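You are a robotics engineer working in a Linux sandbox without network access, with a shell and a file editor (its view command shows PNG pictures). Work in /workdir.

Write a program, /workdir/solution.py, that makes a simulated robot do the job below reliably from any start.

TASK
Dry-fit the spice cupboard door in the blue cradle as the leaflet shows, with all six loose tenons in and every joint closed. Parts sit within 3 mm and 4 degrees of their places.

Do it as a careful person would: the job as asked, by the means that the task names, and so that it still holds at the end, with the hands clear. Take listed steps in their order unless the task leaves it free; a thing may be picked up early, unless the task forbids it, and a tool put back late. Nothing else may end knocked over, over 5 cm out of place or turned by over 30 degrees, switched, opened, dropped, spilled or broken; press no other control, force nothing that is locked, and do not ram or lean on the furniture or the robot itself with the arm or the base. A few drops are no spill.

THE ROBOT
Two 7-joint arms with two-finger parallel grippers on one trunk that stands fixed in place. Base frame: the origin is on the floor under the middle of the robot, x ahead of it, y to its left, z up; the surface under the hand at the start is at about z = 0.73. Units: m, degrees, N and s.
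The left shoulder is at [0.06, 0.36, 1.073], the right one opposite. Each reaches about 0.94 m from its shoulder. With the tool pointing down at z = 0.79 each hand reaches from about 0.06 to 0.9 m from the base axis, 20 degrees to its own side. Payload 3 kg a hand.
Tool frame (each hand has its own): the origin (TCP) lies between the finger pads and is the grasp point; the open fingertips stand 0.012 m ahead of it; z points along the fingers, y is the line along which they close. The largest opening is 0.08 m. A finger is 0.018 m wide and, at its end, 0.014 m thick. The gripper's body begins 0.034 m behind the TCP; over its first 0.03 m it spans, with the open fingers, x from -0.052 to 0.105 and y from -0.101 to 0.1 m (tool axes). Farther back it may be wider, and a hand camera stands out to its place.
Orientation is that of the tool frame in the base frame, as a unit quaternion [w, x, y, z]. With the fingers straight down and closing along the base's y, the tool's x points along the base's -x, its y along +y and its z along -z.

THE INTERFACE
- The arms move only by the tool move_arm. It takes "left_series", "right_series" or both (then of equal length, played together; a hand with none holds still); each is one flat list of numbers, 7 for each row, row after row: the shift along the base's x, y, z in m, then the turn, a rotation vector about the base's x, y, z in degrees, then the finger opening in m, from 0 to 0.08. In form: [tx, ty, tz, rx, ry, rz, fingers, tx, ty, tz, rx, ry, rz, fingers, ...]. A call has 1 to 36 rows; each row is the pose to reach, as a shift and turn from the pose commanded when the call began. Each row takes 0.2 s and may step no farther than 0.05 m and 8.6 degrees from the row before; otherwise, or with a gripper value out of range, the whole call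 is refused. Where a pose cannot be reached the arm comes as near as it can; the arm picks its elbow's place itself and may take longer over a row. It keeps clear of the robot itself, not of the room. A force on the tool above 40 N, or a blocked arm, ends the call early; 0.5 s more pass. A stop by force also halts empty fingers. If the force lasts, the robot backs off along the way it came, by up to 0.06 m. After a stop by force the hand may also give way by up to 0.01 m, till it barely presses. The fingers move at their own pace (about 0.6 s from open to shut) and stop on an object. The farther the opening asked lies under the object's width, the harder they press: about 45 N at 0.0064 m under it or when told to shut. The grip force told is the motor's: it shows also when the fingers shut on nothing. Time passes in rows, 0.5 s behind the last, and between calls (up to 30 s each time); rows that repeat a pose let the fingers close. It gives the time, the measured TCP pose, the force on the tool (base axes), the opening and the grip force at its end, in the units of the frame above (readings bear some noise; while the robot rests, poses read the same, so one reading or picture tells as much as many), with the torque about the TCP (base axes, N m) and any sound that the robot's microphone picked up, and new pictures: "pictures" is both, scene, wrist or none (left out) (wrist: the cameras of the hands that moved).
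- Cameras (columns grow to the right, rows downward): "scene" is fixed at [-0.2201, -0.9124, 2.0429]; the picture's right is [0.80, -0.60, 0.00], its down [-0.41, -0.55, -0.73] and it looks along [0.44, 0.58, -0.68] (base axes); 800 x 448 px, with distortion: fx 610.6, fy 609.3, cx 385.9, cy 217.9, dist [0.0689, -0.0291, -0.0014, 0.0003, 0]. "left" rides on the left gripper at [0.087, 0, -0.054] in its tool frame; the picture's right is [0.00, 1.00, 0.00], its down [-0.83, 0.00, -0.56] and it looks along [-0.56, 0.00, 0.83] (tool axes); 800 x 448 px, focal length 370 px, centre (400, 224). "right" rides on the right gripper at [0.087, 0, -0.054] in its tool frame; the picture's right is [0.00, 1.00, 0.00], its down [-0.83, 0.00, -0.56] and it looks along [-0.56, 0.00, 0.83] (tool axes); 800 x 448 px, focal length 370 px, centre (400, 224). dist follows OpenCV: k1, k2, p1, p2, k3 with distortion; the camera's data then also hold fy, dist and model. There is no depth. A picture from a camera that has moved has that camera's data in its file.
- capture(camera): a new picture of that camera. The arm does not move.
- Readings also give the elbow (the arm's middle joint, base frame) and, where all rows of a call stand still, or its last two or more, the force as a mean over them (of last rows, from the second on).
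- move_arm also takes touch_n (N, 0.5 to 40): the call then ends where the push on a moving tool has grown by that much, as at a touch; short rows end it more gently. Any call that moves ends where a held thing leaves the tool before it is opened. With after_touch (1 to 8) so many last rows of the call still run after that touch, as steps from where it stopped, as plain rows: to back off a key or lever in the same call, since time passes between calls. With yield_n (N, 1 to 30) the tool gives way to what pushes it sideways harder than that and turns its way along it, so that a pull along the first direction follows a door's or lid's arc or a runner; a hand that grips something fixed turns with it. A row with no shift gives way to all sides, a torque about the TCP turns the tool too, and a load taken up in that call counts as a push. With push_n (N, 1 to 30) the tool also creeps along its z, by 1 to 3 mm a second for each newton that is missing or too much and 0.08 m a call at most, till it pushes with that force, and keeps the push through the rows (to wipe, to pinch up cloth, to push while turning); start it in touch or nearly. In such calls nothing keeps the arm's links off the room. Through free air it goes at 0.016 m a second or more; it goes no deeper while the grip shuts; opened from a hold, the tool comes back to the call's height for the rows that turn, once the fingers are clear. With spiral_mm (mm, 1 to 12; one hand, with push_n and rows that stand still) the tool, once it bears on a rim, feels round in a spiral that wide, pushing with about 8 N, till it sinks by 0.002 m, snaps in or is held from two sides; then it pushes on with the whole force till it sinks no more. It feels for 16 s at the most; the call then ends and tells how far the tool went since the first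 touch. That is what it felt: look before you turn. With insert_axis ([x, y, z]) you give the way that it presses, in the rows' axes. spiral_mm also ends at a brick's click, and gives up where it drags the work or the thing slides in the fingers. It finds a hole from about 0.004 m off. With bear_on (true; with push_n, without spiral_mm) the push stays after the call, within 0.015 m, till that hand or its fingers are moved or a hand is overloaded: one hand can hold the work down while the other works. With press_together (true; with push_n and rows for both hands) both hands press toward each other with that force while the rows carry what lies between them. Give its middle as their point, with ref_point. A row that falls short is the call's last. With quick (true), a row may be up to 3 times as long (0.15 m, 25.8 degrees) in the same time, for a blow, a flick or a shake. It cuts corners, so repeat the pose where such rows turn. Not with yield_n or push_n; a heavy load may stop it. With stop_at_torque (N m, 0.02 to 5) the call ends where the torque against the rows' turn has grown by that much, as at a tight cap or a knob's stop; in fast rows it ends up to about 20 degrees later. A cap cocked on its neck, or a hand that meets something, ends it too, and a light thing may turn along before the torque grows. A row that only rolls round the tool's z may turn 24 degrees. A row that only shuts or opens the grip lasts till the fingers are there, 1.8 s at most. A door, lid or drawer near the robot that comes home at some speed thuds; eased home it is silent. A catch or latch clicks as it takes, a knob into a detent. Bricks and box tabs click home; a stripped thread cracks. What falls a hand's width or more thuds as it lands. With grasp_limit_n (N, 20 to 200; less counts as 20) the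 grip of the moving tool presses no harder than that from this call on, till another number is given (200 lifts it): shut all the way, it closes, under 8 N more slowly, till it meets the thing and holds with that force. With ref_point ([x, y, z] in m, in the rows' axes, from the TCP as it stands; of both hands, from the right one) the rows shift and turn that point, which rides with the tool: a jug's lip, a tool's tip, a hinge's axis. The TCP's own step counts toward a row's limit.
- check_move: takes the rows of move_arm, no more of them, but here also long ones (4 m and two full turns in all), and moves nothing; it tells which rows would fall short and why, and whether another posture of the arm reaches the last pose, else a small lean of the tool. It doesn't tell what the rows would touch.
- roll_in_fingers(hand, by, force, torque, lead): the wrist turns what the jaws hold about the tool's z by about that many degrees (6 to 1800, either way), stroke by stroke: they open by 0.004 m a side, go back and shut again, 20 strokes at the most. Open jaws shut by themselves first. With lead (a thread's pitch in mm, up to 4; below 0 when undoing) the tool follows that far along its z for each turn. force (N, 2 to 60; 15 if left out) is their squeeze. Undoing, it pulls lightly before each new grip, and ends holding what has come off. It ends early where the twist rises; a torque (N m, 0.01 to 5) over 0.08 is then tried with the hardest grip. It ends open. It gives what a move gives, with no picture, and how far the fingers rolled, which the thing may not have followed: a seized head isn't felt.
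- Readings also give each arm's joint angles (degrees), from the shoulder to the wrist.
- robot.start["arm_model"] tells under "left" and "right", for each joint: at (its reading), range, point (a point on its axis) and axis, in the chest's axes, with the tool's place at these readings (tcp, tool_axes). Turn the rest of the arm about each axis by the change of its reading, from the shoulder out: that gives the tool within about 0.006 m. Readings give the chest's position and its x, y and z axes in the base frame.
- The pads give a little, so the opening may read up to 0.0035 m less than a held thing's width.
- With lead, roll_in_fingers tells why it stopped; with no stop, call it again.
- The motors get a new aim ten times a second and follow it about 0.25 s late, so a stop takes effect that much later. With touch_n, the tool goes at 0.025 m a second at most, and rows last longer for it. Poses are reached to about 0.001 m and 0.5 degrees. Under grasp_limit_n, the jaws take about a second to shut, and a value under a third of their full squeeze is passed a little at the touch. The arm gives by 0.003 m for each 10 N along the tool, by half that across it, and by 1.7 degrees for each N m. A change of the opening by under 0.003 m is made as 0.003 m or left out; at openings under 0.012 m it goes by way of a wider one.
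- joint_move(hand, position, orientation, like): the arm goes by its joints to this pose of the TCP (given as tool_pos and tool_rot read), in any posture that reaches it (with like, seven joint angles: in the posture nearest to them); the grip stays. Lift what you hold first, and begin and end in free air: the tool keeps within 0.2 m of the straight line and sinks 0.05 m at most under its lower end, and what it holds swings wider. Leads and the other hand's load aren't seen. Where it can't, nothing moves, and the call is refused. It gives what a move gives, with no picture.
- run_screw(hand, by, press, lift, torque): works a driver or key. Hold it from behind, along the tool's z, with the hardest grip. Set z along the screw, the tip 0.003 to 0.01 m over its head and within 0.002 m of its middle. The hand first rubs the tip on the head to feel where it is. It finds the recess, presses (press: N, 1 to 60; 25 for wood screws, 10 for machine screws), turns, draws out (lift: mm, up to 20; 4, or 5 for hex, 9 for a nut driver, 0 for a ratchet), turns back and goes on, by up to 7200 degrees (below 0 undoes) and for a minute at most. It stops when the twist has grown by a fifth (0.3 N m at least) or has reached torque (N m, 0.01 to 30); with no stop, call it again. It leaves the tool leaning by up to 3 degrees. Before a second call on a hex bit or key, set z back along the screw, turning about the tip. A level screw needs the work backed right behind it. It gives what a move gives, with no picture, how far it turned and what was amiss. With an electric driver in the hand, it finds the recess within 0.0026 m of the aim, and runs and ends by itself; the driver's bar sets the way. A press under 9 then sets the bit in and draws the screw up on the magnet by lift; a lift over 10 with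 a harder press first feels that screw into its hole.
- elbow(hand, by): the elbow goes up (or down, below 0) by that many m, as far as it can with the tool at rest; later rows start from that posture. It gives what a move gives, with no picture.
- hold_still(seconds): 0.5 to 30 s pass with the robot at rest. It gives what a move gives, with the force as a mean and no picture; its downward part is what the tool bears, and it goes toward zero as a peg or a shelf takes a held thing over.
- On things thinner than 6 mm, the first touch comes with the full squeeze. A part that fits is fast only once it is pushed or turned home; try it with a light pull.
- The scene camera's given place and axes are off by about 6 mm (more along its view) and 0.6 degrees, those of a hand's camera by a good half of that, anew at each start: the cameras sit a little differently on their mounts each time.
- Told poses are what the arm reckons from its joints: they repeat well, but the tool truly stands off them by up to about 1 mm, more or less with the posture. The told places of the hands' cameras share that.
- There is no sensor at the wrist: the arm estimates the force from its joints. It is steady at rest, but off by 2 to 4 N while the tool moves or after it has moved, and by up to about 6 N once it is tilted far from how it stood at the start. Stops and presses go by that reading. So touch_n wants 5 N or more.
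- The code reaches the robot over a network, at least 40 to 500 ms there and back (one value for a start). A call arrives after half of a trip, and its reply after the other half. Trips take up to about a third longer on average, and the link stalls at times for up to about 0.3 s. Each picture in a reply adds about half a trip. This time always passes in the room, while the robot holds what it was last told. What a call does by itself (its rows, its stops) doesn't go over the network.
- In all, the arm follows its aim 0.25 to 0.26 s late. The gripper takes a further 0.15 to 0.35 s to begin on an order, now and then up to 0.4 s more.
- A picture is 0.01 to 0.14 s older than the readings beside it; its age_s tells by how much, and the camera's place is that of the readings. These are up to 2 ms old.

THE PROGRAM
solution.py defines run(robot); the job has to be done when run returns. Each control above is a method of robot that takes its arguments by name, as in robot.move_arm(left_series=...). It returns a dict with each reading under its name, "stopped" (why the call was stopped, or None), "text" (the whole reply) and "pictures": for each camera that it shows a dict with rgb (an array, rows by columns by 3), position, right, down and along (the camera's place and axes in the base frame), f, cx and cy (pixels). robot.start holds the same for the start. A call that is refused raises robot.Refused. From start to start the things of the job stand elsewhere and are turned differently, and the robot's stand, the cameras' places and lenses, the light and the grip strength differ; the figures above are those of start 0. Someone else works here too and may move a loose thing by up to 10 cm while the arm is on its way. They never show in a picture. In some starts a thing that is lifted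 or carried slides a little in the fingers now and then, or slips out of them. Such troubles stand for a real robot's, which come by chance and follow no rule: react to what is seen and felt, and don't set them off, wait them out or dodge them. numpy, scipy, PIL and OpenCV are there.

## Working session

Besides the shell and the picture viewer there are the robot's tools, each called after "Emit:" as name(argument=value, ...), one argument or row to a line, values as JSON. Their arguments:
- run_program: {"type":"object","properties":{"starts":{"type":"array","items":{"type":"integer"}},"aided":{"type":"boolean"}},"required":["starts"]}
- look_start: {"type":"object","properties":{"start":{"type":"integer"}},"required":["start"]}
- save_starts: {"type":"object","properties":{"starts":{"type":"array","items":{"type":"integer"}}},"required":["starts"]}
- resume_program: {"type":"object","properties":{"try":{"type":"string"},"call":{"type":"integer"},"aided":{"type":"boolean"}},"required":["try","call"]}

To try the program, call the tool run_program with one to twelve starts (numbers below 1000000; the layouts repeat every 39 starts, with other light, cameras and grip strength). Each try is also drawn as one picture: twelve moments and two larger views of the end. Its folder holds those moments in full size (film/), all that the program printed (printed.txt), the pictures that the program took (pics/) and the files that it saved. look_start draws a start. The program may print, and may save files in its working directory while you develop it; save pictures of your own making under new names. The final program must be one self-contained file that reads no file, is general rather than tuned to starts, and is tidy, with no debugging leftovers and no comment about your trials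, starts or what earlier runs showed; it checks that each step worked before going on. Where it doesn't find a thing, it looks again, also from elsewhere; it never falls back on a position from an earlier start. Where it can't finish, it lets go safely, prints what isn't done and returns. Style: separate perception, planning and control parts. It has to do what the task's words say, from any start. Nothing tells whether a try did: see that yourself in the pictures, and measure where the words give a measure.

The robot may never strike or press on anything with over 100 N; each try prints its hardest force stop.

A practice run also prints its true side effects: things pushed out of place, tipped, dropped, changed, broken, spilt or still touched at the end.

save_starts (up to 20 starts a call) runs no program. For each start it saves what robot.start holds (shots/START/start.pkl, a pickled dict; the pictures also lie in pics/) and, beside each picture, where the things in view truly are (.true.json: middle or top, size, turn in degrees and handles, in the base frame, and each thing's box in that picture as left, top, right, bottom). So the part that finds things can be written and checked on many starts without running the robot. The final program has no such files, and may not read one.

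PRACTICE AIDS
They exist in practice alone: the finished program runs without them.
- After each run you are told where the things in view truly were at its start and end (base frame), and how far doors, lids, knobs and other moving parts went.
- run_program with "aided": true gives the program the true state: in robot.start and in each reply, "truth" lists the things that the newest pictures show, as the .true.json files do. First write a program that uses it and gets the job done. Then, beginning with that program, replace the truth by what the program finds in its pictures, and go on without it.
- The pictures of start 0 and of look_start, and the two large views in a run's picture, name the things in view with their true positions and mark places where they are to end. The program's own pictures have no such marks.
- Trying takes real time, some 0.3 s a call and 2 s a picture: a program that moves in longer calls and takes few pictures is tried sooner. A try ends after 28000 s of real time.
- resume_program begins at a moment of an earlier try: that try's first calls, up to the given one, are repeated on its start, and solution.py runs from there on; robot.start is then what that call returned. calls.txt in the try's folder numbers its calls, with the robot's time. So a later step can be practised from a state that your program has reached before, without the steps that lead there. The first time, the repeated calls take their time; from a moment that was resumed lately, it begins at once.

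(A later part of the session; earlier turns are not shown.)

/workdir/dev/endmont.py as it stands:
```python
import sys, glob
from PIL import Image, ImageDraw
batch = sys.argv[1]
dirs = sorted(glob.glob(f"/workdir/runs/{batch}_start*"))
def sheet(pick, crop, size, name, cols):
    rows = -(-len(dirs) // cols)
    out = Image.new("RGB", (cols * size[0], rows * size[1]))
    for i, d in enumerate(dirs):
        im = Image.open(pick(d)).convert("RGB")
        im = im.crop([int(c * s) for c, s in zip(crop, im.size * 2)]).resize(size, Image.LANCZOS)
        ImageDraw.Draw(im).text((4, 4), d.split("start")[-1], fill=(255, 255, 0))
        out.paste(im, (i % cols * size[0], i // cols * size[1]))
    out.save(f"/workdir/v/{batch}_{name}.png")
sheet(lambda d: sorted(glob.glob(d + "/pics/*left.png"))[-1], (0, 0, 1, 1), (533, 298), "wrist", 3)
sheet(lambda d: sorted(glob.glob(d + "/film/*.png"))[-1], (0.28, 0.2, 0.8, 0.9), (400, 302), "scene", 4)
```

```bash
cd /workdir; cat src/g_job.py
```

```text
SURVEY = [((-0.24, 0.08, 0.38), 0, 0), ((-0.05, 0.20, 0.32), 0, -10), ((-0.08, 0.10, 0.30), 75, 0),
          ((-0.18, 0.22, 0.32), -10, 25), ((-0.06, 0.36, 0.32), -90, 0), ((-0.10, 0.12, 0.30), -150, 0)]
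"""Tool places, yaws and pitches from which the left hand looks over the kit; the right one mirrors them."""
LOOKOUTS = [(0.38, 0.08, 1.17), (0.55, 0.0, 1.17), (0.45, 0.3, 1.17)]
"""Tool places, in the base frame, from which the left hand looks for the kit."""
DISTRICTS = np.array(list(itertools.product((-0.15, 0.06), (0.3, 0, -0.3), [0.02])))
"""Spots around which the board is searched."""
CRADLE_PLAY = spread((1.2, 0.9, 0.2), (3, 0.1, 0.4))
HOME, NEARLY_HOME = 1.5 * MM, 2.8 * MM
"""How far above its place a part may feel and still count as home: at once, and after all pressing."""
PATIENCE = 14
"""How many moves may go by without a seat being filled."""


class Job:
    """Builds the door, checking each move by sight and feel; `part` is the one that is being worked on."""

    def __init__(self, robot):
        self.arms = {hand: Arm(robot, hand) for hand in HANDS}
        self.scene = Scene()
        self.planner = Planner(self.scene, {hand: arm.reach for hand, arm in self.arms.items()},
                               {hand: arm.calibration for hand, arm in self.arms.items()})
        self.steps = leaflet_steps()
        self.seats = [seat for step in self.steps for seat in step]
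        self.transfer = self.part = None
        self.dead_ends = 0

    @property
    def loose(self):
        return [part for part in self.scene.parts if all(seat.part is not part for seat in self.seats)]

    @property
    def open_seats(self):
        """The empty seats of the first step that isn't done."""
        return first([seat for seat in step if not seat.part] for step in self.steps)

    def take_arm(self, hand):
        """One arm works at a time; the other waits aside."""
        self.arms[OTHER[hand]].park()
        return self.arms[hand]

    def travel(self, arm, goal, load=None):
        arm.frame = arm.calibration.kit
        way = self.planner.way(arm.hand, arm.tool, goal, max(arm.opening, arm.gap), load)
        arm.move(*way, stride=0.035 if load else 0.048)

    # ---- looking ----

    def locate_kit(self):
        arm, views = self.take_arm("left"), []
        for place in LOOKOUTS:
            arm.move(arm.tool.shifted(Z * max(0.33 - arm.tool.t[2], 0)), arm.frame.inv @ tool_pose(place), stride=0.048)
            views.append(arm.look())
            kit = find_kit(views)
            if kit is not None:
                return kit
        raise Impasse("the kit with the blue cradle isn't in sight")

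    def tour(self, hand, poses):
        """Pictures from those of the poses that a hand reaches."""
        views = []
        for pose, strain in zip(poses, self.planner.strain(hand, poses)):
            if strain < np.inf:
                arm = self.take_arm(hand)
                arm.opening = FULLY_OPEN
                with suppress(OutOfReach):
                    self.travel(arm, pose)
                views.append(arm.look())
        return views

    def survey(self):
        """Find the kit, calibrate both hand cameras on it and find the parts that stand loose."""
        kit, views = self.locate_kit(), []
        for hand, side in HANDS.items():
            calibration = self.arms[hand].calibration
            calibration.start_from(kit)
            own = self.tour(hand, [tool_pose((x, side * y, z), side * yaw, pitch) for (x, y, z), yaw, pitch in SURVEY])
            if not self.scene.calibrate(own).confirms:
                raise Impasse(f"the {hand} camera's pictures don't match the kit")
            kit = calibration.kit
            views += own
        self.scene.leaflet.pose = find_leaflet(views) or self.scene.leaflet.pose
        for part in [part for part in self.scene.parts if "stile" in part.kind]:
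            if self.scene.align(part, views).share < 0.75:
                self.scene.lose(part)
        self.scene.search(views)
        self.search()

    def search(self):
        """Look for the missing parts, if there are any: where one was seen last, then all over board and door.

        A stile is looked at once more from around its middle, so that both its ends show.
        """
        near = self.scene.last_seen
        spots = [*DISTRICTS, *[seat.pose.t for seat in self.open_seats or [] if seat.pose.t[2] > 0.1]]
        for spot in [near, *sorted(spots, key=lambda spot: np.linalg.norm((spot - near)[:2]))]:
            views = self.look_around(spot) if self.scene.missing else []
            for part in self.find_near(spot, views) if len(views) > 2 else []:
                if "stile" in part.kind and np.linalg.norm(part.pose.t - spot) > 0.07:
                    more = self.look_around(part.pose.t)
                    self.scene.lose(part)
                    self.find_near(part.pose.t, views + more)
        self.scene.ghosts = []

    def look_around(self, spot, azimuths=range(0, 360, 45), stations=FROM_ABOVE):
        """Views of a spot from several sides; the other hand looks too if the first gets less than half of them."""
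        tours, views = {hand: self.planner.viewpoints(hand, spot, azimuths, stations) for hand in HANDS}, []
        for hand in sorted(HANDS, key=lambda hand: 2.5 * self.arms[hand].parked - len(tours[hand])):
            if len(views) < len(azimuths) / 2:
                views += self.tour(hand, tours[hand])
        for view in views:
            self.scene.locate(view)
        return views

    def find_near(self, spot, views):
        """Find and return the missing parts near a spot, and those that have been knocked there."""
        region = np.clip(spot + np.array([(-0.22, -0.22, -1), (0.22, 0.22, 1)]), *EVERYWHERE)
        seats = [(seat.kind, seat.pose.shifted(Z * rise))
                 for seat in self.seats if not seat.part for rise in (0, 0.008, 0.016)]
        found = self.scene.search(views, region, seats)
        knocked = [part for part in self.loose if self.scene.recheck(part, views).denies]
        for part in knocked:
            self.scene.lose(part)
        found += self.scene.search(views, region, seats) if knocked else []
        return [part for part in found if part in self.scene.parts]

    def find_again(self, part):
        if part in self.loose:
            self.scene.lose(part)
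        self.search()

    def observe(self, arm):
        """Look, and bring the scene and the arm's own frame up to date."""
        view = arm.look()
        evidence = self.scene.observe(view)
        arm.frame = view.frame
        bottom = self.seats[0]
        if bottom.part:
            off = bottom.pose.step_to(bottom.part.pose)
            bottom.part.pose = bottom.pose.nudged(np.clip(off, -CRADLE_PLAY, CRADLE_PLAY))
        return view, evidence

    # ---- taking ----

    def sight(self, arm, part):
        """Make sure that a part about to be taken is where, and what, it is thought to be."""
        part.unsettle()
        view, evidence = self.observe(arm)
        evidence = evidence[part] if evidence[part].share > 0.85 else self.scene.catch(part, view)
        if evidence.points >= 12 and not evidence.confirms:
            raise Mishap(f"the {part.kind} isn't where it was")
        self.check_grooves(part, view)

    def check_grooves(self, part, view):
        """A part that turns out to be another, or the other way round, puts the loose ones like it in doubt."""
        if part.kind not in ("tenon", "panel") and part.place.lean < 30 and self.scene.is_mistaken(part, view):
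            for other in [other for other in self.loose if other.kind in family_of(part.kind) and other is not part]:
                self.scene.lose(other)
            raise Mishap(f"the {part.kind}'s grooves aren't as they seemed from afar")

    def close_on(self, arm, grasp):
        if not arm.hold(grasp.width) or arm.gap > grasp.span + 0.0015:
            raise Mishap(f"the fingers didn't close on the {grasp.kind}")

    def pick(self, arm, transfer):
        part, grasp = transfer.part, transfer.grasp
        arm.opening = transfer.opening
        self.travel(arm, grasp.above(part.pose, 0.045))
        self.sight(arm, part)
        arm.move(grasp.above(part.pose, 0.035), grasp.above(part.pose, 0))
        if part.play is STANDING:
            self.sight(arm, part)
            arm.move(grasp.above(part.pose, 0))
        self.close_on(arm, grasp)
        out = part.pose.R[:, 2] if part.pose.lean < 15 else Z
        part.put(grasp.held(arm.tool.inv @ part.pose), grasp.play * (2 if part.play is LYING else 1), arm)
        arm.move(arm.tool.shifted(out * 0.035), stride=0.012)

    def hand_over(self, giver, transfer):
        """Pass the held part to the other hand, which takes it by its top; returns that arm."""
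        part, taker, grasp = transfer.part, self.arms[transfer.onward.hand], transfer.onward.grasp

        def before(distance):
            return part.place @ grasp.pose @ Pose(-Z * distance)

        self.travel(giver, transfer.seat.pose @ transfer.grasp.pose, part)
        part.put(self.scene.caught_slide(part, giver.look()), LYING, giver)
        taker.opening = transfer.onward.opening
        self.travel(taker, before(0.12))
        for distance in (0.06, 0.03):
            taker.move(before(distance))
            view = taker.look()
            taker.frame = view.frame
            if not self.scene.catch(part, view).confirms:
                raise Mishap(f"the {taker.hand} hand doesn't make out the {part.kind}")
        taker.move(before(0.025), before(0), stride=0.01)
        self.close_on(taker, grasp)
        part.put(grasp.held(taker.tool.inv @ part.place), grasp.play * 2, taker)
        self.transfer = transfer.onward
        giver.grip(transfer.grasp.release)
        giver.move(giver.tool @ Pose(-Z * 0.1))
        return self.take_arm(taker.hand)

    def slide(self, arm, slide):
        """Push or drag a part along with the shut fingertips, till it sticks at the farthest."""
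        part, arm.opening = slide.part, 0
        self.travel(arm, (part.pose @ slide.start).shifted(Z * 0.045))
        self.sight(arm, part)
        start = part.pose @ slide.start
        arm.move(start.shifted(Z * 0.02))
        arm.push(start, 0)
        arm.play(arm.rows([start.shifted(slide.shift)], 0.005), touch_n=15)
        part.put(part.pose.shifted(slide.shift), LYING)
        arm.move(start.shifted(slide.shift + Z * 0.045))

    # ---- placing ----

    def check_hold(self, arm, part, seat):
        """See how a part lies in the hand over its seat; the other hand looks too at those that hide it."""
        view, _ = self.observe(arm)
        if seat.guides:
            self.check_grooves(part, view)
        if seat.guides and part.kind in ("panel", "top stile"):
            watcher, spot = self.arms[OTHER[arm.hand]], seat.pose.t * (1, 1, 0) + Z * 0.22
            if watcher.parked:
                with suppress(OutOfReach):
                    self.travel(watcher, self.planner.watching(watcher.hand, spot, arm.tool))
            self.observe(watcher)

    def lower(self, arm, seat, home):
        """Feel whether the held part goes into its guides, and if so push it in; tells whether it went."""
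        clear, under = seat.depth + 0.004, seat.depth - seat.probe
        if seat.depth and arm.push(home, clear, clear, under) > under + seat.lag * seat.probe:
            return False
        if seat.depth > 0.05:
            arm.play(arm.rows([home.shifted(Z * 0.014)], 0.015))
        if seat.kind == "tenon" and seat.guides:
            height = arm.push(home, 0.002)
            arm.push(home, height - MM)
        else:
            height = arm.bear_down(home, min(seat.force, 15), enough=MM)
        if seat is self.seats[-1] and under < height < seat.depth - 0.004 and self.drop_end(arm, seat):
            height = arm.bear_down(home, 20, enough=MM)
        jammed = seat.depth and (height > under or np.linalg.norm((arm.tool.t - home.t)[:2]) > 0.003)
        if jammed and seat.kind == "tenon":
            raise Mishap("the tenon has jammed, and may have swung in the fingers")
        return not jammed

    def drop_end(self, arm, seat):
        """Set a top stile that hangs on one end's tenon down anew, ever farther aside; tells whether that end drops."""
        stile = self.part
        self.check_hold(arm, stile, seat)
        mouth = max(stile.place([(end * JOINTS[0] * MM, 0, -SIZES[stile.kind][2] / 2) for end in (1, -1)]), key=Z.dot)
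        tips = [guide.part.pose(Z * SIZES[guide.kind] / 2) for guide in seat.guides]
        start = arm.tool.shifted(min(tips - mouth, key=np.linalg.norm) * (1, 1, 0))
        return any(arm.push(start.shifted(offset * (1, 1.6, 1)), 0.003, 0.003, -0.007, contact=0) < -0.004
                   for offset in search_pattern(12))

    def insert(self, arm, transfer):
        """Bring the held part to its seat and into its guides; returns the tool's pose with the part home."""
        part, seat = transfer.part, transfer.seat

        def home(lift=0.0):
            return (seat.aim() @ transfer.flip @ part.pose.inv).shifted(Z * lift)

        self.travel(arm, home(seat.depth + HOVER), part)
        self.check_hold(arm, part, seat)
        arm.move(home(seat.depth + 0.015), home(seat.depth + 0.005), stride=0.012)
        for attempt, offset in enumerate(search_pattern(10)):
            self.check_hold(arm, part, seat)
            pose = home().shifted(offset)
            if self.lower(arm, seat, pose):
                return pose
            arm.push(pose, seat.depth + 0.007)
            part.put(part.pose, transfer.grasp.play * min(2 + attempt / 2, 3), arm)
            for guide in seat.guiding_parts():
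                guide.unsettle(0.5)
        raise Mishap(f"the {part.kind} doesn't go into its place")

    def place(self, arm, transfer):
        part, seat = transfer.part, transfer.seat
        home = self.insert(arm, transfer)
        arm.grip(transfer.grasp.release)
        part.put(seat.aim(), SEATED[part.kind] if seat.depth else STANDING if seat.pose.lean < 1 else LYING)
        if seat in self.seats:
            self.drive_home(arm, seat, part, home)
        arm.opening = max(0.04, arm.opening) if seat.depth else arm.opening
        with suppress(OutOfReach):
            arm.move(home.shifted(Z * 0.055))
        for guide in seat.guiding_parts():
            guide.unsettle(0.5)
        self.confirm(arm, seat, part)

    def drive_home(self, arm, seat, part, tool):
        """Press a part that is in its guides home, harder and at other spots if it stays proud."""
        top = seat.aim().shifted(Z * SIZES[seat.kind][2] / 2)
        middle = top.inv(tool.t)[0]
        for along, force in ((0, seat.force), (1, seat.force + 4), (-1, seat.force + 4)):
            proud = self.press(arm, seat, top((middle + along * 0.006, 0, 0)), tool.R, force)
            if proud < HOME:
                break
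        seat.jammed = proud > NEARLY_HOME
        if seat.jammed:
            raise Mishap(f"the {seat.name} doesn't go home")

    def press(self, arm, seat, spot, attitude, force):
        """Press on a spot with the shut fingers; returns how far it stays above its proper height."""
        touch = touching(spot, attitude)
        arm.move(touch.shifted(Z * 0.018))
        if arm.opening:
            arm.grip(0)
        if arm.gap > 0.003:
            raise Mishap(f"the {seat.name} stands too high")
        proud = arm.bear_down(touch, force)
        arm.move(touch.shifted(Z * 0.018))
        if proud < -0.003:
            raise Mishap(f"the {seat.name} isn't in its place")
        return proud

    def confirm(self, arm, seat, part):
        """Look at a part that has been put down, and count it as seated if it is so."""
        view, evidence = self.observe(arm)
        if evidence[part].denies:
            raise Mishap(f"the {part.kind} isn't where it was put")
        self.check_grooves(part, view)
        if seat in self.seats:
            if part.kind == "tenon":
                self.check_square(seat, part)
            seat.part = part

    def check_square(self, seat, tenon):
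        """A tenon that has tipped over in its mortise may feel as if it were home; only its broad face tells."""
        evidence = self.scene.recheck(tenon, self.look_around(tenon.pose(Z * 0.01), (-25, 25), CLOSE_UP))
        if evidence.points >= 12 and not evidence.confirms:
            raise Mishap(f"the {seat.name} doesn't stand square")

    def hover_to_press(self, spot):
        """Bring a hand over a spot in the open; returns its arm and the tool's pose for pressing."""
        hand, attitude = self.planner.pressing(spot)
        arm, touch = self.take_arm(hand), touching(spot, attitude)
        arm.opening = 0.04
        self.travel(arm, touch.shifted(Z * 0.045))
        self.observe(arm)
        return arm, touch

    def press_in(self, seat, part):
        """Press home a part that is found in its guides."""
        self.part = part
        arm, touch = self.hover_to_press(seat.aim().t + Z * SIZES[seat.kind] / 2)
        self.drive_home(arm, seat, part, touch)
        part.put(seat.aim(), SEATED[part.kind])
        arm.opening = 0.04
        arm.move(touch.shifted(Z * 0.055))
        self.confirm(arm, seat, part)

    def close_joints(self):
        """Press the top stile down over each rail, again where need be; returns how far the worst joint stays open."""
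        top, gaps = self.seats[-1], dict.fromkeys(sorted(JOINTS, key=abs, reverse=True), np.inf)
        for joint in list(gaps) * 3:
            if gaps[joint] > HOME:
                spot = top.part.pose.t * (1, 0, 0) + (0, joint * MM, top.pose.t[2] + SIZES[top.kind][2] / 2)
                try:
                    arm, touch = self.hover_to_press(spot)
                    gaps[joint] = self.press(arm, top, spot, touch.R, 30)
                except Mishap as mishap:
                    self.note(mishap)
                    self.free_hands()
        return max(gaps.values())

    # ---- the job ----

    def advance(self):
        """Do one move toward the next step of the leaflet."""
        seats, self.part = self.open_seats, None
        move = self.planner.next_move(seats, self.loose)
        self.dead_ends = 0 if move else self.dead_ends + 1
        if move is None:
            self.part = first(part for seat in seats for part in self.loose if part.kind == seat.kind)
            raise (Mishap if self.dead_ends < 3 else Impasse)(f"no way is seen to get the {seats[0].name} into place")
        arm, self.part = self.take_arm(move.hand), move.part
        if arm.is_twisted:
            arm.park()
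        if isinstance(move, Slide):
            self.slide(arm, move)
            self.planner.setbacks += 1
        else:
            self.transfer = move
            self.pick(arm, move)
            if move.onward:
                arm = self.hand_over(arm, move)
            self.place(arm, self.transfer)
        if move.part.play is LYING:
            self.find_again(move.part)

    def note(self, mishap):
        print(f"Trying anew: {mishap}.")
        self.planner.setbacks += 1

    def free_hands(self):
        """After a mishap: get the hands clear, and set down what one of them still holds."""
        part = self.part
        if part and part.holder and not part.holder.hold(self.transfer.grasp.width):
            self.scene.lose(part)
        holder = part and part.holder
        for arm in self.arms.values():
            if arm is not holder and not arm.parked:
                arm.back_off()
        if holder:
            with suppress(OutOfReach):
                holder.move(holder.tool.shifted(Z * np.clip(0.2 - holder.tool.t[2], 0, 0.06)))
            aside = self.planner.setting_down(self.transfer, self.loose)
            if aside is None:
                raise Impasse(f"there is no place to set the {part.kind} down")
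            self.transfer = aside
            self.place(self.take_arm(holder.hand), aside)

    def recover(self):
        """After a mishap: free the hands, find the part again, and press it home if it stands in a seat.

        One that has jammed there is taken out again instead, but for a tenon, which only needs more force.
        """
        self.free_hands()
        self.find_again(self.part)
        for seat, part in itertools.product(self.open_seats or [], self.loose):
            if seat.takes(part) and not seat.part and (not seat.jammed or part.kind == "tenon"):
                self.press_in(seat, part)

    def assemble(self):
        upset, moves = False, 0
        while self.open_seats:
            if moves == PATIENCE:
                raise Impasse(f"the {self.open_seats[0].name} keeps going wrong")
            seats, moves = self.open_seats, moves + 1
            try:
                self.recover() if upset else self.advance()
                upset = False
            except Mishap as mishap:
                self.note(mishap)
                upset = True
            if self.open_seats != seats:
                moves = self.planner.setbacks = 0

    def inspect(self):
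        """Close the joints and look the frame over, which hides the tenons and panel edges; returns what is amiss."""
        faults = [] if self.close_joints() < NEARLY_HOME else ["a joint stays open"]
        seen = {seat: Evidence() for seat in self.seats}
        for view in self.tour("left", [tool_pose((-0.09, y, 0.27), 0, -20) for y in (0.1, -0.05)]):
            evidence = self.scene.observe(view)
            seen = {seat: seen[seat] + evidence[seat.part] for seat in self.seats}
        return faults + [f"the {seat.name} isn't seen in its place" for seat in self.seats
                         if seat.kind not in ("tenon", "panel") and (seen[seat].denies or not seat.takes(seat.part))]

    def let_go(self):
        """Set down what is held, in a proper place or else where it is, and take the hands away."""
        if self.part and self.part.holder:
            with suppress(Impasse, Mishap):
                self.free_hands()
        for arm in self.arms.values():
            with suppress(Mishap):
                if self.part and self.part.holder is arm:
                    arm.put_down()
                arm.park()


def run(robot):
    job = Job(robot)
    try:
        job.survey()
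        job.assemble()
        faults = job.inspect()
    except (Impasse, Mishap) as reason:
        faults = [str(reason)] + [f"the {seat.name} isn't fitted" for seat in job.seats if not seat.part]
    job.let_go()
    print("Not done: " + "; ".join(faults) + "." if faults else "The door is dry-fitted in the cradle.")
```

```bash
cd /workdir; cat src/d_scene.py; cat dev/waytest.py; cat dev/sw338.py; cat build.sh
```

```text
STANDING = spread((2, 2, 0.2), (0.1, 0.05, 2))
LYING = spread(1.5, 2)
RACKED = {"tenon": spread((0.4, 0.4, 0.1), (0.7, 0.5, 1)), "panel": spread((1, 1.5, 0.1), (1.5, 0.2, 0.5))}
SEATED = {"bottom stile": spread((1, 0.5, 0.1), (0.3, 0.02, 0.2)), "top stile": spread((1, 0.7, 0.5), (0.5, 0.2, 0.3)),
          "tenon": spread((0.4, 0.3, 0.3), (1, 1.5, 1)), "panel": spread((1.5, 0.6, 0.2), (0.3, 0.1, 0.4)),
          **dict.fromkeys(RAILS, spread((0.6, 0.5, 0.2), (0.3, 0.2, 1.2)))}
EVERYWHERE = np.array([(-0.38, -0.56, -0.008), (0.2, 0.56, 0.24)])


def agreement(view, body, others):
    """How much better than by chance a body's edges match a picture as it stands."""
    samples = Samples(view, [body], others)
    if not samples.search(3):
        return 0.0
    misses, trust = samples.match(1.0)
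    return (trust * np.exp(-0.5 * (misses / (1.2 * samples.zoom)) ** 2) - 0.5).sum()


def best_guess(view, part, guesses, others=()):
    """That pose of a part from which it can be fitted best to a view.

    The guesses are pairs of a pose and a cost for its unlikeliness, the expected one first.
    """
    trials = {Body(part.kind, pose, part.play, part.holder): cost for pose, cost in guesses}

    def merit(trial):
        return agreement(view, trial, others) - trials[trial]

    finalists = dict.fromkeys([next(iter(trials)), *sorted(trials, key=merit)[-5:]])
    for trial in finalists:
        fit_part(trial, [view], others)
    return max(finalists, key=merit).as_put


def slides(part):
    """Guesses for a held part, which may have slid down or swung in the fingers since they took it."""
    down = unit(-part.holder.tool.R[2] * (1, 0, 1))
    return [(Pose(down * slide, turn(Y, swing)) @ part.as_put, 1.5 * (slide > 0) + 0.7 * abs(swing))
            for slide in np.arange(0, GRIP_DEPTHS[part.kind], MM) for swing in (0, -2, 2, -4, 4, -7, 7, -11, 11)]


def lengthwise(part):
    """Guesses for a stile, whose place along its length shows only at its ends."""
    return [(part.pose @ Pose(X * shift * MM), 8 * (shift != 0)) for shift in sorted(range(-45, 46), key=abs)]


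def jolts(part):
    """Guesses for a part that may have shifted, or tipped about its foot, by more than its play."""
    foot = Pose(-Z * SIZES[part.kind] / 2 * (part.play is not LYING))
    draws = np.r_[np.zeros((1, 6)), np.random.default_rng(0).normal(size=(200, 6))]
    return [(part.pose @ foot.nudged(1.7 * draw * part.play) @ foot.inv, np.linalg.norm(draw)) for draw in draws]


def witness(part, views, others):
    """The weight of the evidence for a part just as it stands, its fine details included."""
    sets = [Samples(view, [part], others) for view in views]
    return sum(samples.evidence()[part].weight for samples in sets if samples.search(3, crowded_too=True))


def best_turn(kind, pose, views, others):
    """Which way round a part fits best at a pose: the weight of the evidence for that, and the turned pose."""
    poses = [pose @ half_turn for half_turn in HALF_TURNS[:1 if SYMMETRIES[kind] is HALF_TURNS else 4]]
    return max(((witness(Body(kind, turned), views, others), turned) for turned in poses), key=lambda option: option[0])


def at_rest(kind, pose):
    """The body of a part that was seen at a pose: top end up, and plumb if it stands on a floor."""
    pose = max((pose @ half_turn for half_turn in SYMMETRIES[kind]), key=lambda turned: turned.R[2, 2])
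    x, y, foot = pose.t / MM - Z * SIZES[kind] / 2 / MM
    floor = min((-BOARD_THICKNESS, 0, RACK_FLOOR), key=lambda floor: abs(foot - floor))
    if pose.lean > 3 or abs(foot - floor) > 2:
        return Body(kind, pose, LYING)
    if kind == "panel":
        return Body(kind, pose, RACKED[kind])
    return Body(kind, standing(kind, x, y, floor, pose.yaw), STANDING)


def settled(kind, pose, around):
    """Where a part comes to rest from a pose: flat on the board, if there is room for that."""
    up = max((*pose.R.T, *-pose.R.T), key=lambda axis: axis[2])
    level = rotation(unit(np.cross(up, Z)) * np.arccos(min(up[2], 1))) @ pose.R
    flat = Pose((*pose.t[:2], np.abs(level[2]) @ SIZES[kind] / 2), level)
    return flat if flat.t[2] < pose.t[2] and bulk(kind, flat.shifted(Z * MM)).clearance(around) > 0 else pose


def core(kind, pose):
    """The middle of a part, or of its upper half if it stands; no other part reaches in there."""
    return Boxes((pose, bounds(kind) * 0.3 + Z * SIZES[kind] * 0.3 * pose.R[2, 2]))


def has_room(part, others):
    return core(part.kind, part.pose).clearance(Boxes(*[(other.place, bounds(other.kind)) for other in others])) > 0


class Scene:
    """The kit and its parts as last seen, and the kinds of the parts whose place isn't known.

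    While lost parts are searched for, their `ghosts` stay where they were last.
    """

    def __init__(self):
        self.kit = Body("kit", Pose())
        self.parts = [Body(kind, pose, RACKED.get(kind, STANDING)) for kind, pose in RACK_PLACES]
        self.missing = ["end rail", "end rail", "twin rail"]
        self.leaflet = Body("leaflet", upright(BOARD_X[1] * MM + 0.012, 0.13, -BOARD_THICKNESS * MM) @ LEAFLET_LEAN)
        self.ghosts, self.first_maps = [], []
        self.last_seen = np.array([-0.15, 0.3, 0])

    def calibrate(self, views):
        """Settle one arm's calibration on its survey views; returns the evidence for the kit."""
        both = [self.kit, Body("fingertips", Pose(), holder=views[0])]
        for bodies, blur in (([self.kit], 6), (both, 6), (both, 2.5)):
            views[0].calibration.doubt()
            evidence = Evidence()
            for view in views:
                view.arm_error, view.doubt = Pose(), ARM_ERROR
                evidence += fit_view(view, bodies, (), self.parts, calibrate=True, blur=blur)[self.kit]
        for view in views:
            view.arm_error, view.doubt = Pose(), ARM_ERROR
            self.locate(view)
        return evidence

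    def locate(self, view):
        """Work out from the kit alone where a view was taken; from more guesses while that fits badly."""
        expected, doubt, hiding, fits = view.arm_error, view.doubt, self.parts + self.other_hand(view), []
        for shift in [np.zeros(3)] * 2 + [axis * side * MM for axis in np.eye(3) for side in (3, -3)]:
            view.arm_error, view.doubt = expected.shifted(shift), ARM_ERROR * 2 if fits else doubt
            evidence = fit_view(view, [self.kit], (), hiding, blur=5 if fits else 2.5)[self.kit]
            unlikeliness = 15 * bool(fits) + np.sum((view.arm_error.t / ARM_ERROR[:3]) ** 2)
            fits.append((evidence.weight - unlikeliness, evidence.share, view.arm_error, view.doubt))
            if evidence.share > 0.72 or evidence.points < 60:
                break
        _, share, view.arm_error, fitted_doubt = max(fits, key=lambda fit: fit[0])
        if share > 0.65:
            view.calibration.errors.append((view.told, view.arm_error, fitted_doubt))
        view.doubt = doubt

    def observe(self, view):
        """Fit the whole scene to a view; returns the evidence for each body.

        A panel in the camera's own hand shows only its narrow edge, which tells too little.
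        """
        edge_on = [part for part in self.parts if part.kind == "panel" and view.carries(part)]
        loose, hand = [part for part in self.parts if part not in edge_on], self.other_hand(view)
        for part in filter(view.carries, loose):
            part.pose, part.doubt = self.caught_slide(part, view), part.play
        self.locate(view)
        for part in loose:
            if part.holder and not view.carries(part):
                part.pose, part.doubt = best_guess(view, part, slides(part), hand), part.play
                if "stile" in part.kind:
                    fit_part(part, [view], hand)
                    part.pose = best_guess(view, part, lengthwise(part), hand)
        return fit_view(view, [self.kit, *loose], loose, edge_on + hand)

    def other_hand(self, view):
        """The hand that a view doesn't belong to, in a list, if it holds a part."""
        return [hand_of(part.holder) for part in self.parts if part.holder and not view.carries(part)]

    def around(self, part):
        return [self.kit] + [other for other in self.parts if other is not part]

    def supports(self, part):
        """All that a part could rest on."""
        bodies = [Body("table", Pose()), self.leaflet, *self.around(part)]
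        return Boxes(*[(body.place, body.shape.boxes) for body in bodies])

    def weigh(self, part, views, blur=2.5):
        """Fit one part alone to some views; returns the evidence for it."""
        return fit_part(part, views, self.around(part), blur)

    def align(self, stile, views):
        """Fit a stile to some views although it may be well off along its length; returns the evidence for it."""
        others = self.around(stile)
        self.weigh(stile, views)
        stile.pose, _ = max(lengthwise(stile), key=lambda guess: sum(
            agreement(view, Body(stile.kind, guess[0]), others) for view in views) - guess[1])
        return self.weigh(stile, views)

    def catch(self, part, view):
        """Find a part in one view although it may be well off; returns the evidence for it."""
        others = self.around(part) + self.other_hand(view)
        part.pose = best_guess(view, part, jolts(part), others)
        return fit_part(part, [view], others)

    def caught_slide(self, part, view):
        """The pose of a part in the hand whose view this is."""
        part.pose = best_guess(view, part, slides(part))
        fit_part(part, [view])
        return part.pose

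    def recheck(self, part, views):
        """The evidence for a part about where it is thought to be, which is left as it is."""
        return fit_part(Body(part.kind, part.pose, LYING), views, self.around(part), 4)

    def is_mistaken(self, part, view):
        """Whether a view shows a part's grooves to be otherwise than thought."""
        others = self.around(part)
        best = max(best_turn(kind, part.place, [view], others)[0] for kind in family_of(part.kind))
        return witness(part, [view], others) < best - 3

    def lose(self, part):
        self.parts.remove(part)
        self.missing.append(part.kind)
        self.ghosts.append(Body(part.kind, part.place, LYING))
        self.last_seen = part.place.t * (1, 1, not part.holder)
        part.holder = None

    def edge_maps(self, views):
        return [EdgeMap(view, [self.kit, *self.parts], [self.leaflet, Body("label", Pose())]) for view in views]

    def search(self, views, region=EVERYWHERE, places=()):
        """Look in a region of the views for the missing parts, and return those found.

        `places` adds pairs of a kind and a likely pose.
        """
        known = len(self.parts)
        places = [*places, *RACK_PLACES, *((ghost.kind, ghost.pose) for ghost in self.ghosts)]
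        for family in FAMILIES:
            wanted, shape = [kind for kind in self.missing if kind in family], family[-1]
            if wanted:
                guesses = standing_places(shape, views, region, len(wanted) + 2)
                guesses += likely_poses(shape, self.edge_maps(views), self.first_maps, region)[:len(wanted) + 3]
                guesses += [pose for kind, pose in places if kind in family]
                self.identify(wanted, self.traces(family, guesses, views)[:len(wanted)], views)
        self.first_maps = self.first_maps or self.edge_maps(views)
        return self.parts[known:]

    def traces(self, family, guesses, views):
        """The distinct poses near these guesses at which a part of some family shows, clearest first."""
        found, taken = [], list(self.parts)
        for rough in (Body(family[0], pose, LYING) for pose in guesses):
            if has_room(rough, taken) and self.weigh(rough, views, 4).share > 0.35:
                readings = {kind: best_turn(kind, rough.pose, views, self.around(None)) for kind in family}
                kind = max(family, key=lambda kind: readings[kind][0])
                part = Body(kind, readings[kind][1], LYING)
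                found.append((self.weigh(part, views), part))
        for evidence, part in sorted(found, key=lambda trace: -trace[0].weight):
            if evidence.proves and has_room(part, taken) and self.is_plausible(part, views):
                taken.append(part)
        return [part.pose for part in taken[len(self.parts):]]

    def is_plausible(self, part, views):
        """Whether a part that seems to show rests on something and matches three views, in two directions at least.

        Edges that would be there without it don't count.
        """
        others, counts = self.around(part), np.zeros((len(views), 2, 3))
        for view, count in zip(views, counts):
            samples = Samples(view, [part], others)
            if samples.search(3):
                new = ~Samples(view, others).explains(samples.pixels, samples.normals)
                count[:] = np.array([new, new & samples.agreeing()]) @ np.abs(samples.along)
        points, agreeing = counts.sum(0)
        return ((counts[:, 1].sum(1) >= 8).sum() >= 3 and (agreeing >= 6).sum() >= 2
                and np.all(agreeing > 0.55 * points - 2)
                and bulk(part.kind, part.pose).clearance(self.supports(part)) < 4 * MM
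                and part.pose(corners(part.kind))[:, 2].min() > -(BOARD_THICKNESS + 4) * MM)

    def identify(self, kinds, poses, views):
        """Share out these kinds among the things found at these poses, as suits the views best."""
        readings = [{kind: best_turn(kind, pose, views, self.around(None)) for kind in set(kinds)} for pose in poses]
        best = max(itertools.permutations(kinds, len(poses)),
                   key=lambda order: sum(reading[kind][0] for kind, reading in zip(order, readings)))
        for kind, reading in zip(best, readings):
            part = at_rest(kind, reading[kind][1])
            self.align(part, views) if "stile" in kind else self.weigh(part, views, 1.5)
            flat = settled(kind, part.pose, self.supports(part))
            if part.play is LYING and mismatch(flat, part.pose, kind, SYMMETRIES[kind]) < 5 * MM:
                part.put(flat, LYING)
            self.missing.remove(kind)
            self.parts.append(part)
__name__='x'
exec(open('/workdir/dev/plantest.py').read())
def spare(r,org,pose):
    z=pose.R[:,2]; hub=pose.t+org-r.hand_length*z-r.shoulder; fore=hub
    for _ in range(2):
        o=unit(fore-(fore@z)*z); w=hub-r.wrist_offset*o; s=np.linalg.norm(w); a=unit(w); al=(r.upper_arm**2-r.forearm**2+s*s)/(2*s); fore=w-al*a-np.sqrt(max(r.upper_arm**2-al*al,0))*unit(Z-a[2]*a)
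    return (r.upper_arm+r.forearm-s)*1000
for s in (map(int,sys.argv[1:]) if len(sys.argv)>1 else range(39)):
    org,sc,pl=layout(s); loose=list(sc.parts); out=[]; kit=Pose(org); at={h:kit.inv@parking_pose(h) for h in HANDS}; n=0
    for step in leaflet_steps():
        for _ in range(10):
            seats=[x for x in step if x.part is None]
            if not seats: break
            t=pl.next_move(seats,loose); n+=1
            if t is None: out.append('FAIL '+seats[0].name); break
            r=pl.reaches[t.hand]; at[OTHER[t.hand]]=kit.inv@parking_pose(OTHER[t.hand])
            def worst(start,W,tag):
                P=[start,*W]; m=min(spare(r,org,kit.inv@q) for a,b in zip(P,P[1:]) for q in r.line(kit@a,kit@b,np.linspace(0,1,6)))
                if m<12: out.append('%s%s:%s %.0f'%(tag,t.hand[0],t.seat.name,m))
            worst(at[t.hand],pl.way(t.hand,at[t.hand],t.grasp.above(t.part.pose,0.045),t.opening),'E')
            start=(t.part.pose@t.grasp.pose).shifted(Z*0.035); home=t.seat.pose@t.flip@t.grasp.pose
            t.part.put(t.grasp.pose.inv,t.grasp.play,types.SimpleNamespace(tool=start))
            worst(start,pl.way(t.hand,start,home.shifted(Z*(t.seat.depth+HOVER)),t.grasp.width,t.part),'L')
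            t.part.put(t.seat.pose,SEATED[t.part.kind] if t.seat.depth else STANDING); at[t.hand]=home.shifted(Z*0.055)
            if t.seat in step: t.seat.part=t.part; loose.remove(t.part)
    print(s,n,out,flush=True) if out or n>13 else None
exec(open('/workdir/dev/bare.py').read())
b=Bare('041_start338',np.array([0.685,0.16,0.739])); sc=b.scene
seats=[s for st in leaflet_steps() for s in st]
def scene(nown,nwatch):
    sc.parts=[Body(s.kind,s.pose,SEATED[s.kind]) for s in seats[:7]]+[Body(k,p,RACKED.get(k,STANDING)) for k,p in RACK_PLACES if k=='top stile' or k=='panel' and p.t[0]>0 or k=='tenon' and p.t[0]>-0.15]
    v0=b.view(254,0.028); sc.locate(v0); rack=[p for k,p in RACK_PLACES if k=='panel'][0]
    g=min(((g,f) for g in GRASPS['panel'] for f in HALF_TURNS[:2]),key=lambda gf:np.linalg.norm(gf[0].above(rack@gf[1],0.045).step_to(v0.tool)/spread(1,1)))[0]
    vo=b.view(nown,0.005); sc.locate(vo); holder=types.SimpleNamespace(hand='left',tool=vo.tool,gap=0.005)
    part=Body('panel',g.pose.inv,g.play,holder); sc.parts.append(part); return g,part,b.view(nwatch)
#!/bin/bash
# ./build.sh final | ./build.sh ['{drops}' [seats after which to stop]]
cd /workdir
if [ "$1" = final ]; then cat src/*.py > solution.py; else cat src/*.py dev/tail.py | sed "s/^#DROPS#/_DROPS = ${1:-dict()}/; s/^#STOP#/_STOP = ${2:-99}/" > solution.py; fi
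python3 -c "import ast;ast.parse(open('solution.py').read())" && wc -l solution.py
```

```bash
cd /workdir; export OMP_NUM_THREADS=1 OPENBLAS_NUM_THREADS=1; ls runs | tail -15; ls runs/041_start338; grep -h -i "out of reach" runs/041*/calls.txt | head -8 | cut -c1-600; python3 dev/endmont.py 041
```

```text
038_start335
038_start336
040_start330
041_start337
041_start338
041_start339
041_start340
041_start341
041_start342
041_start343
041_start344
041_start345
041_start346
041_start347
041_start348
calls.txt
film
film.png
pics
printed.txt
solution.py
```

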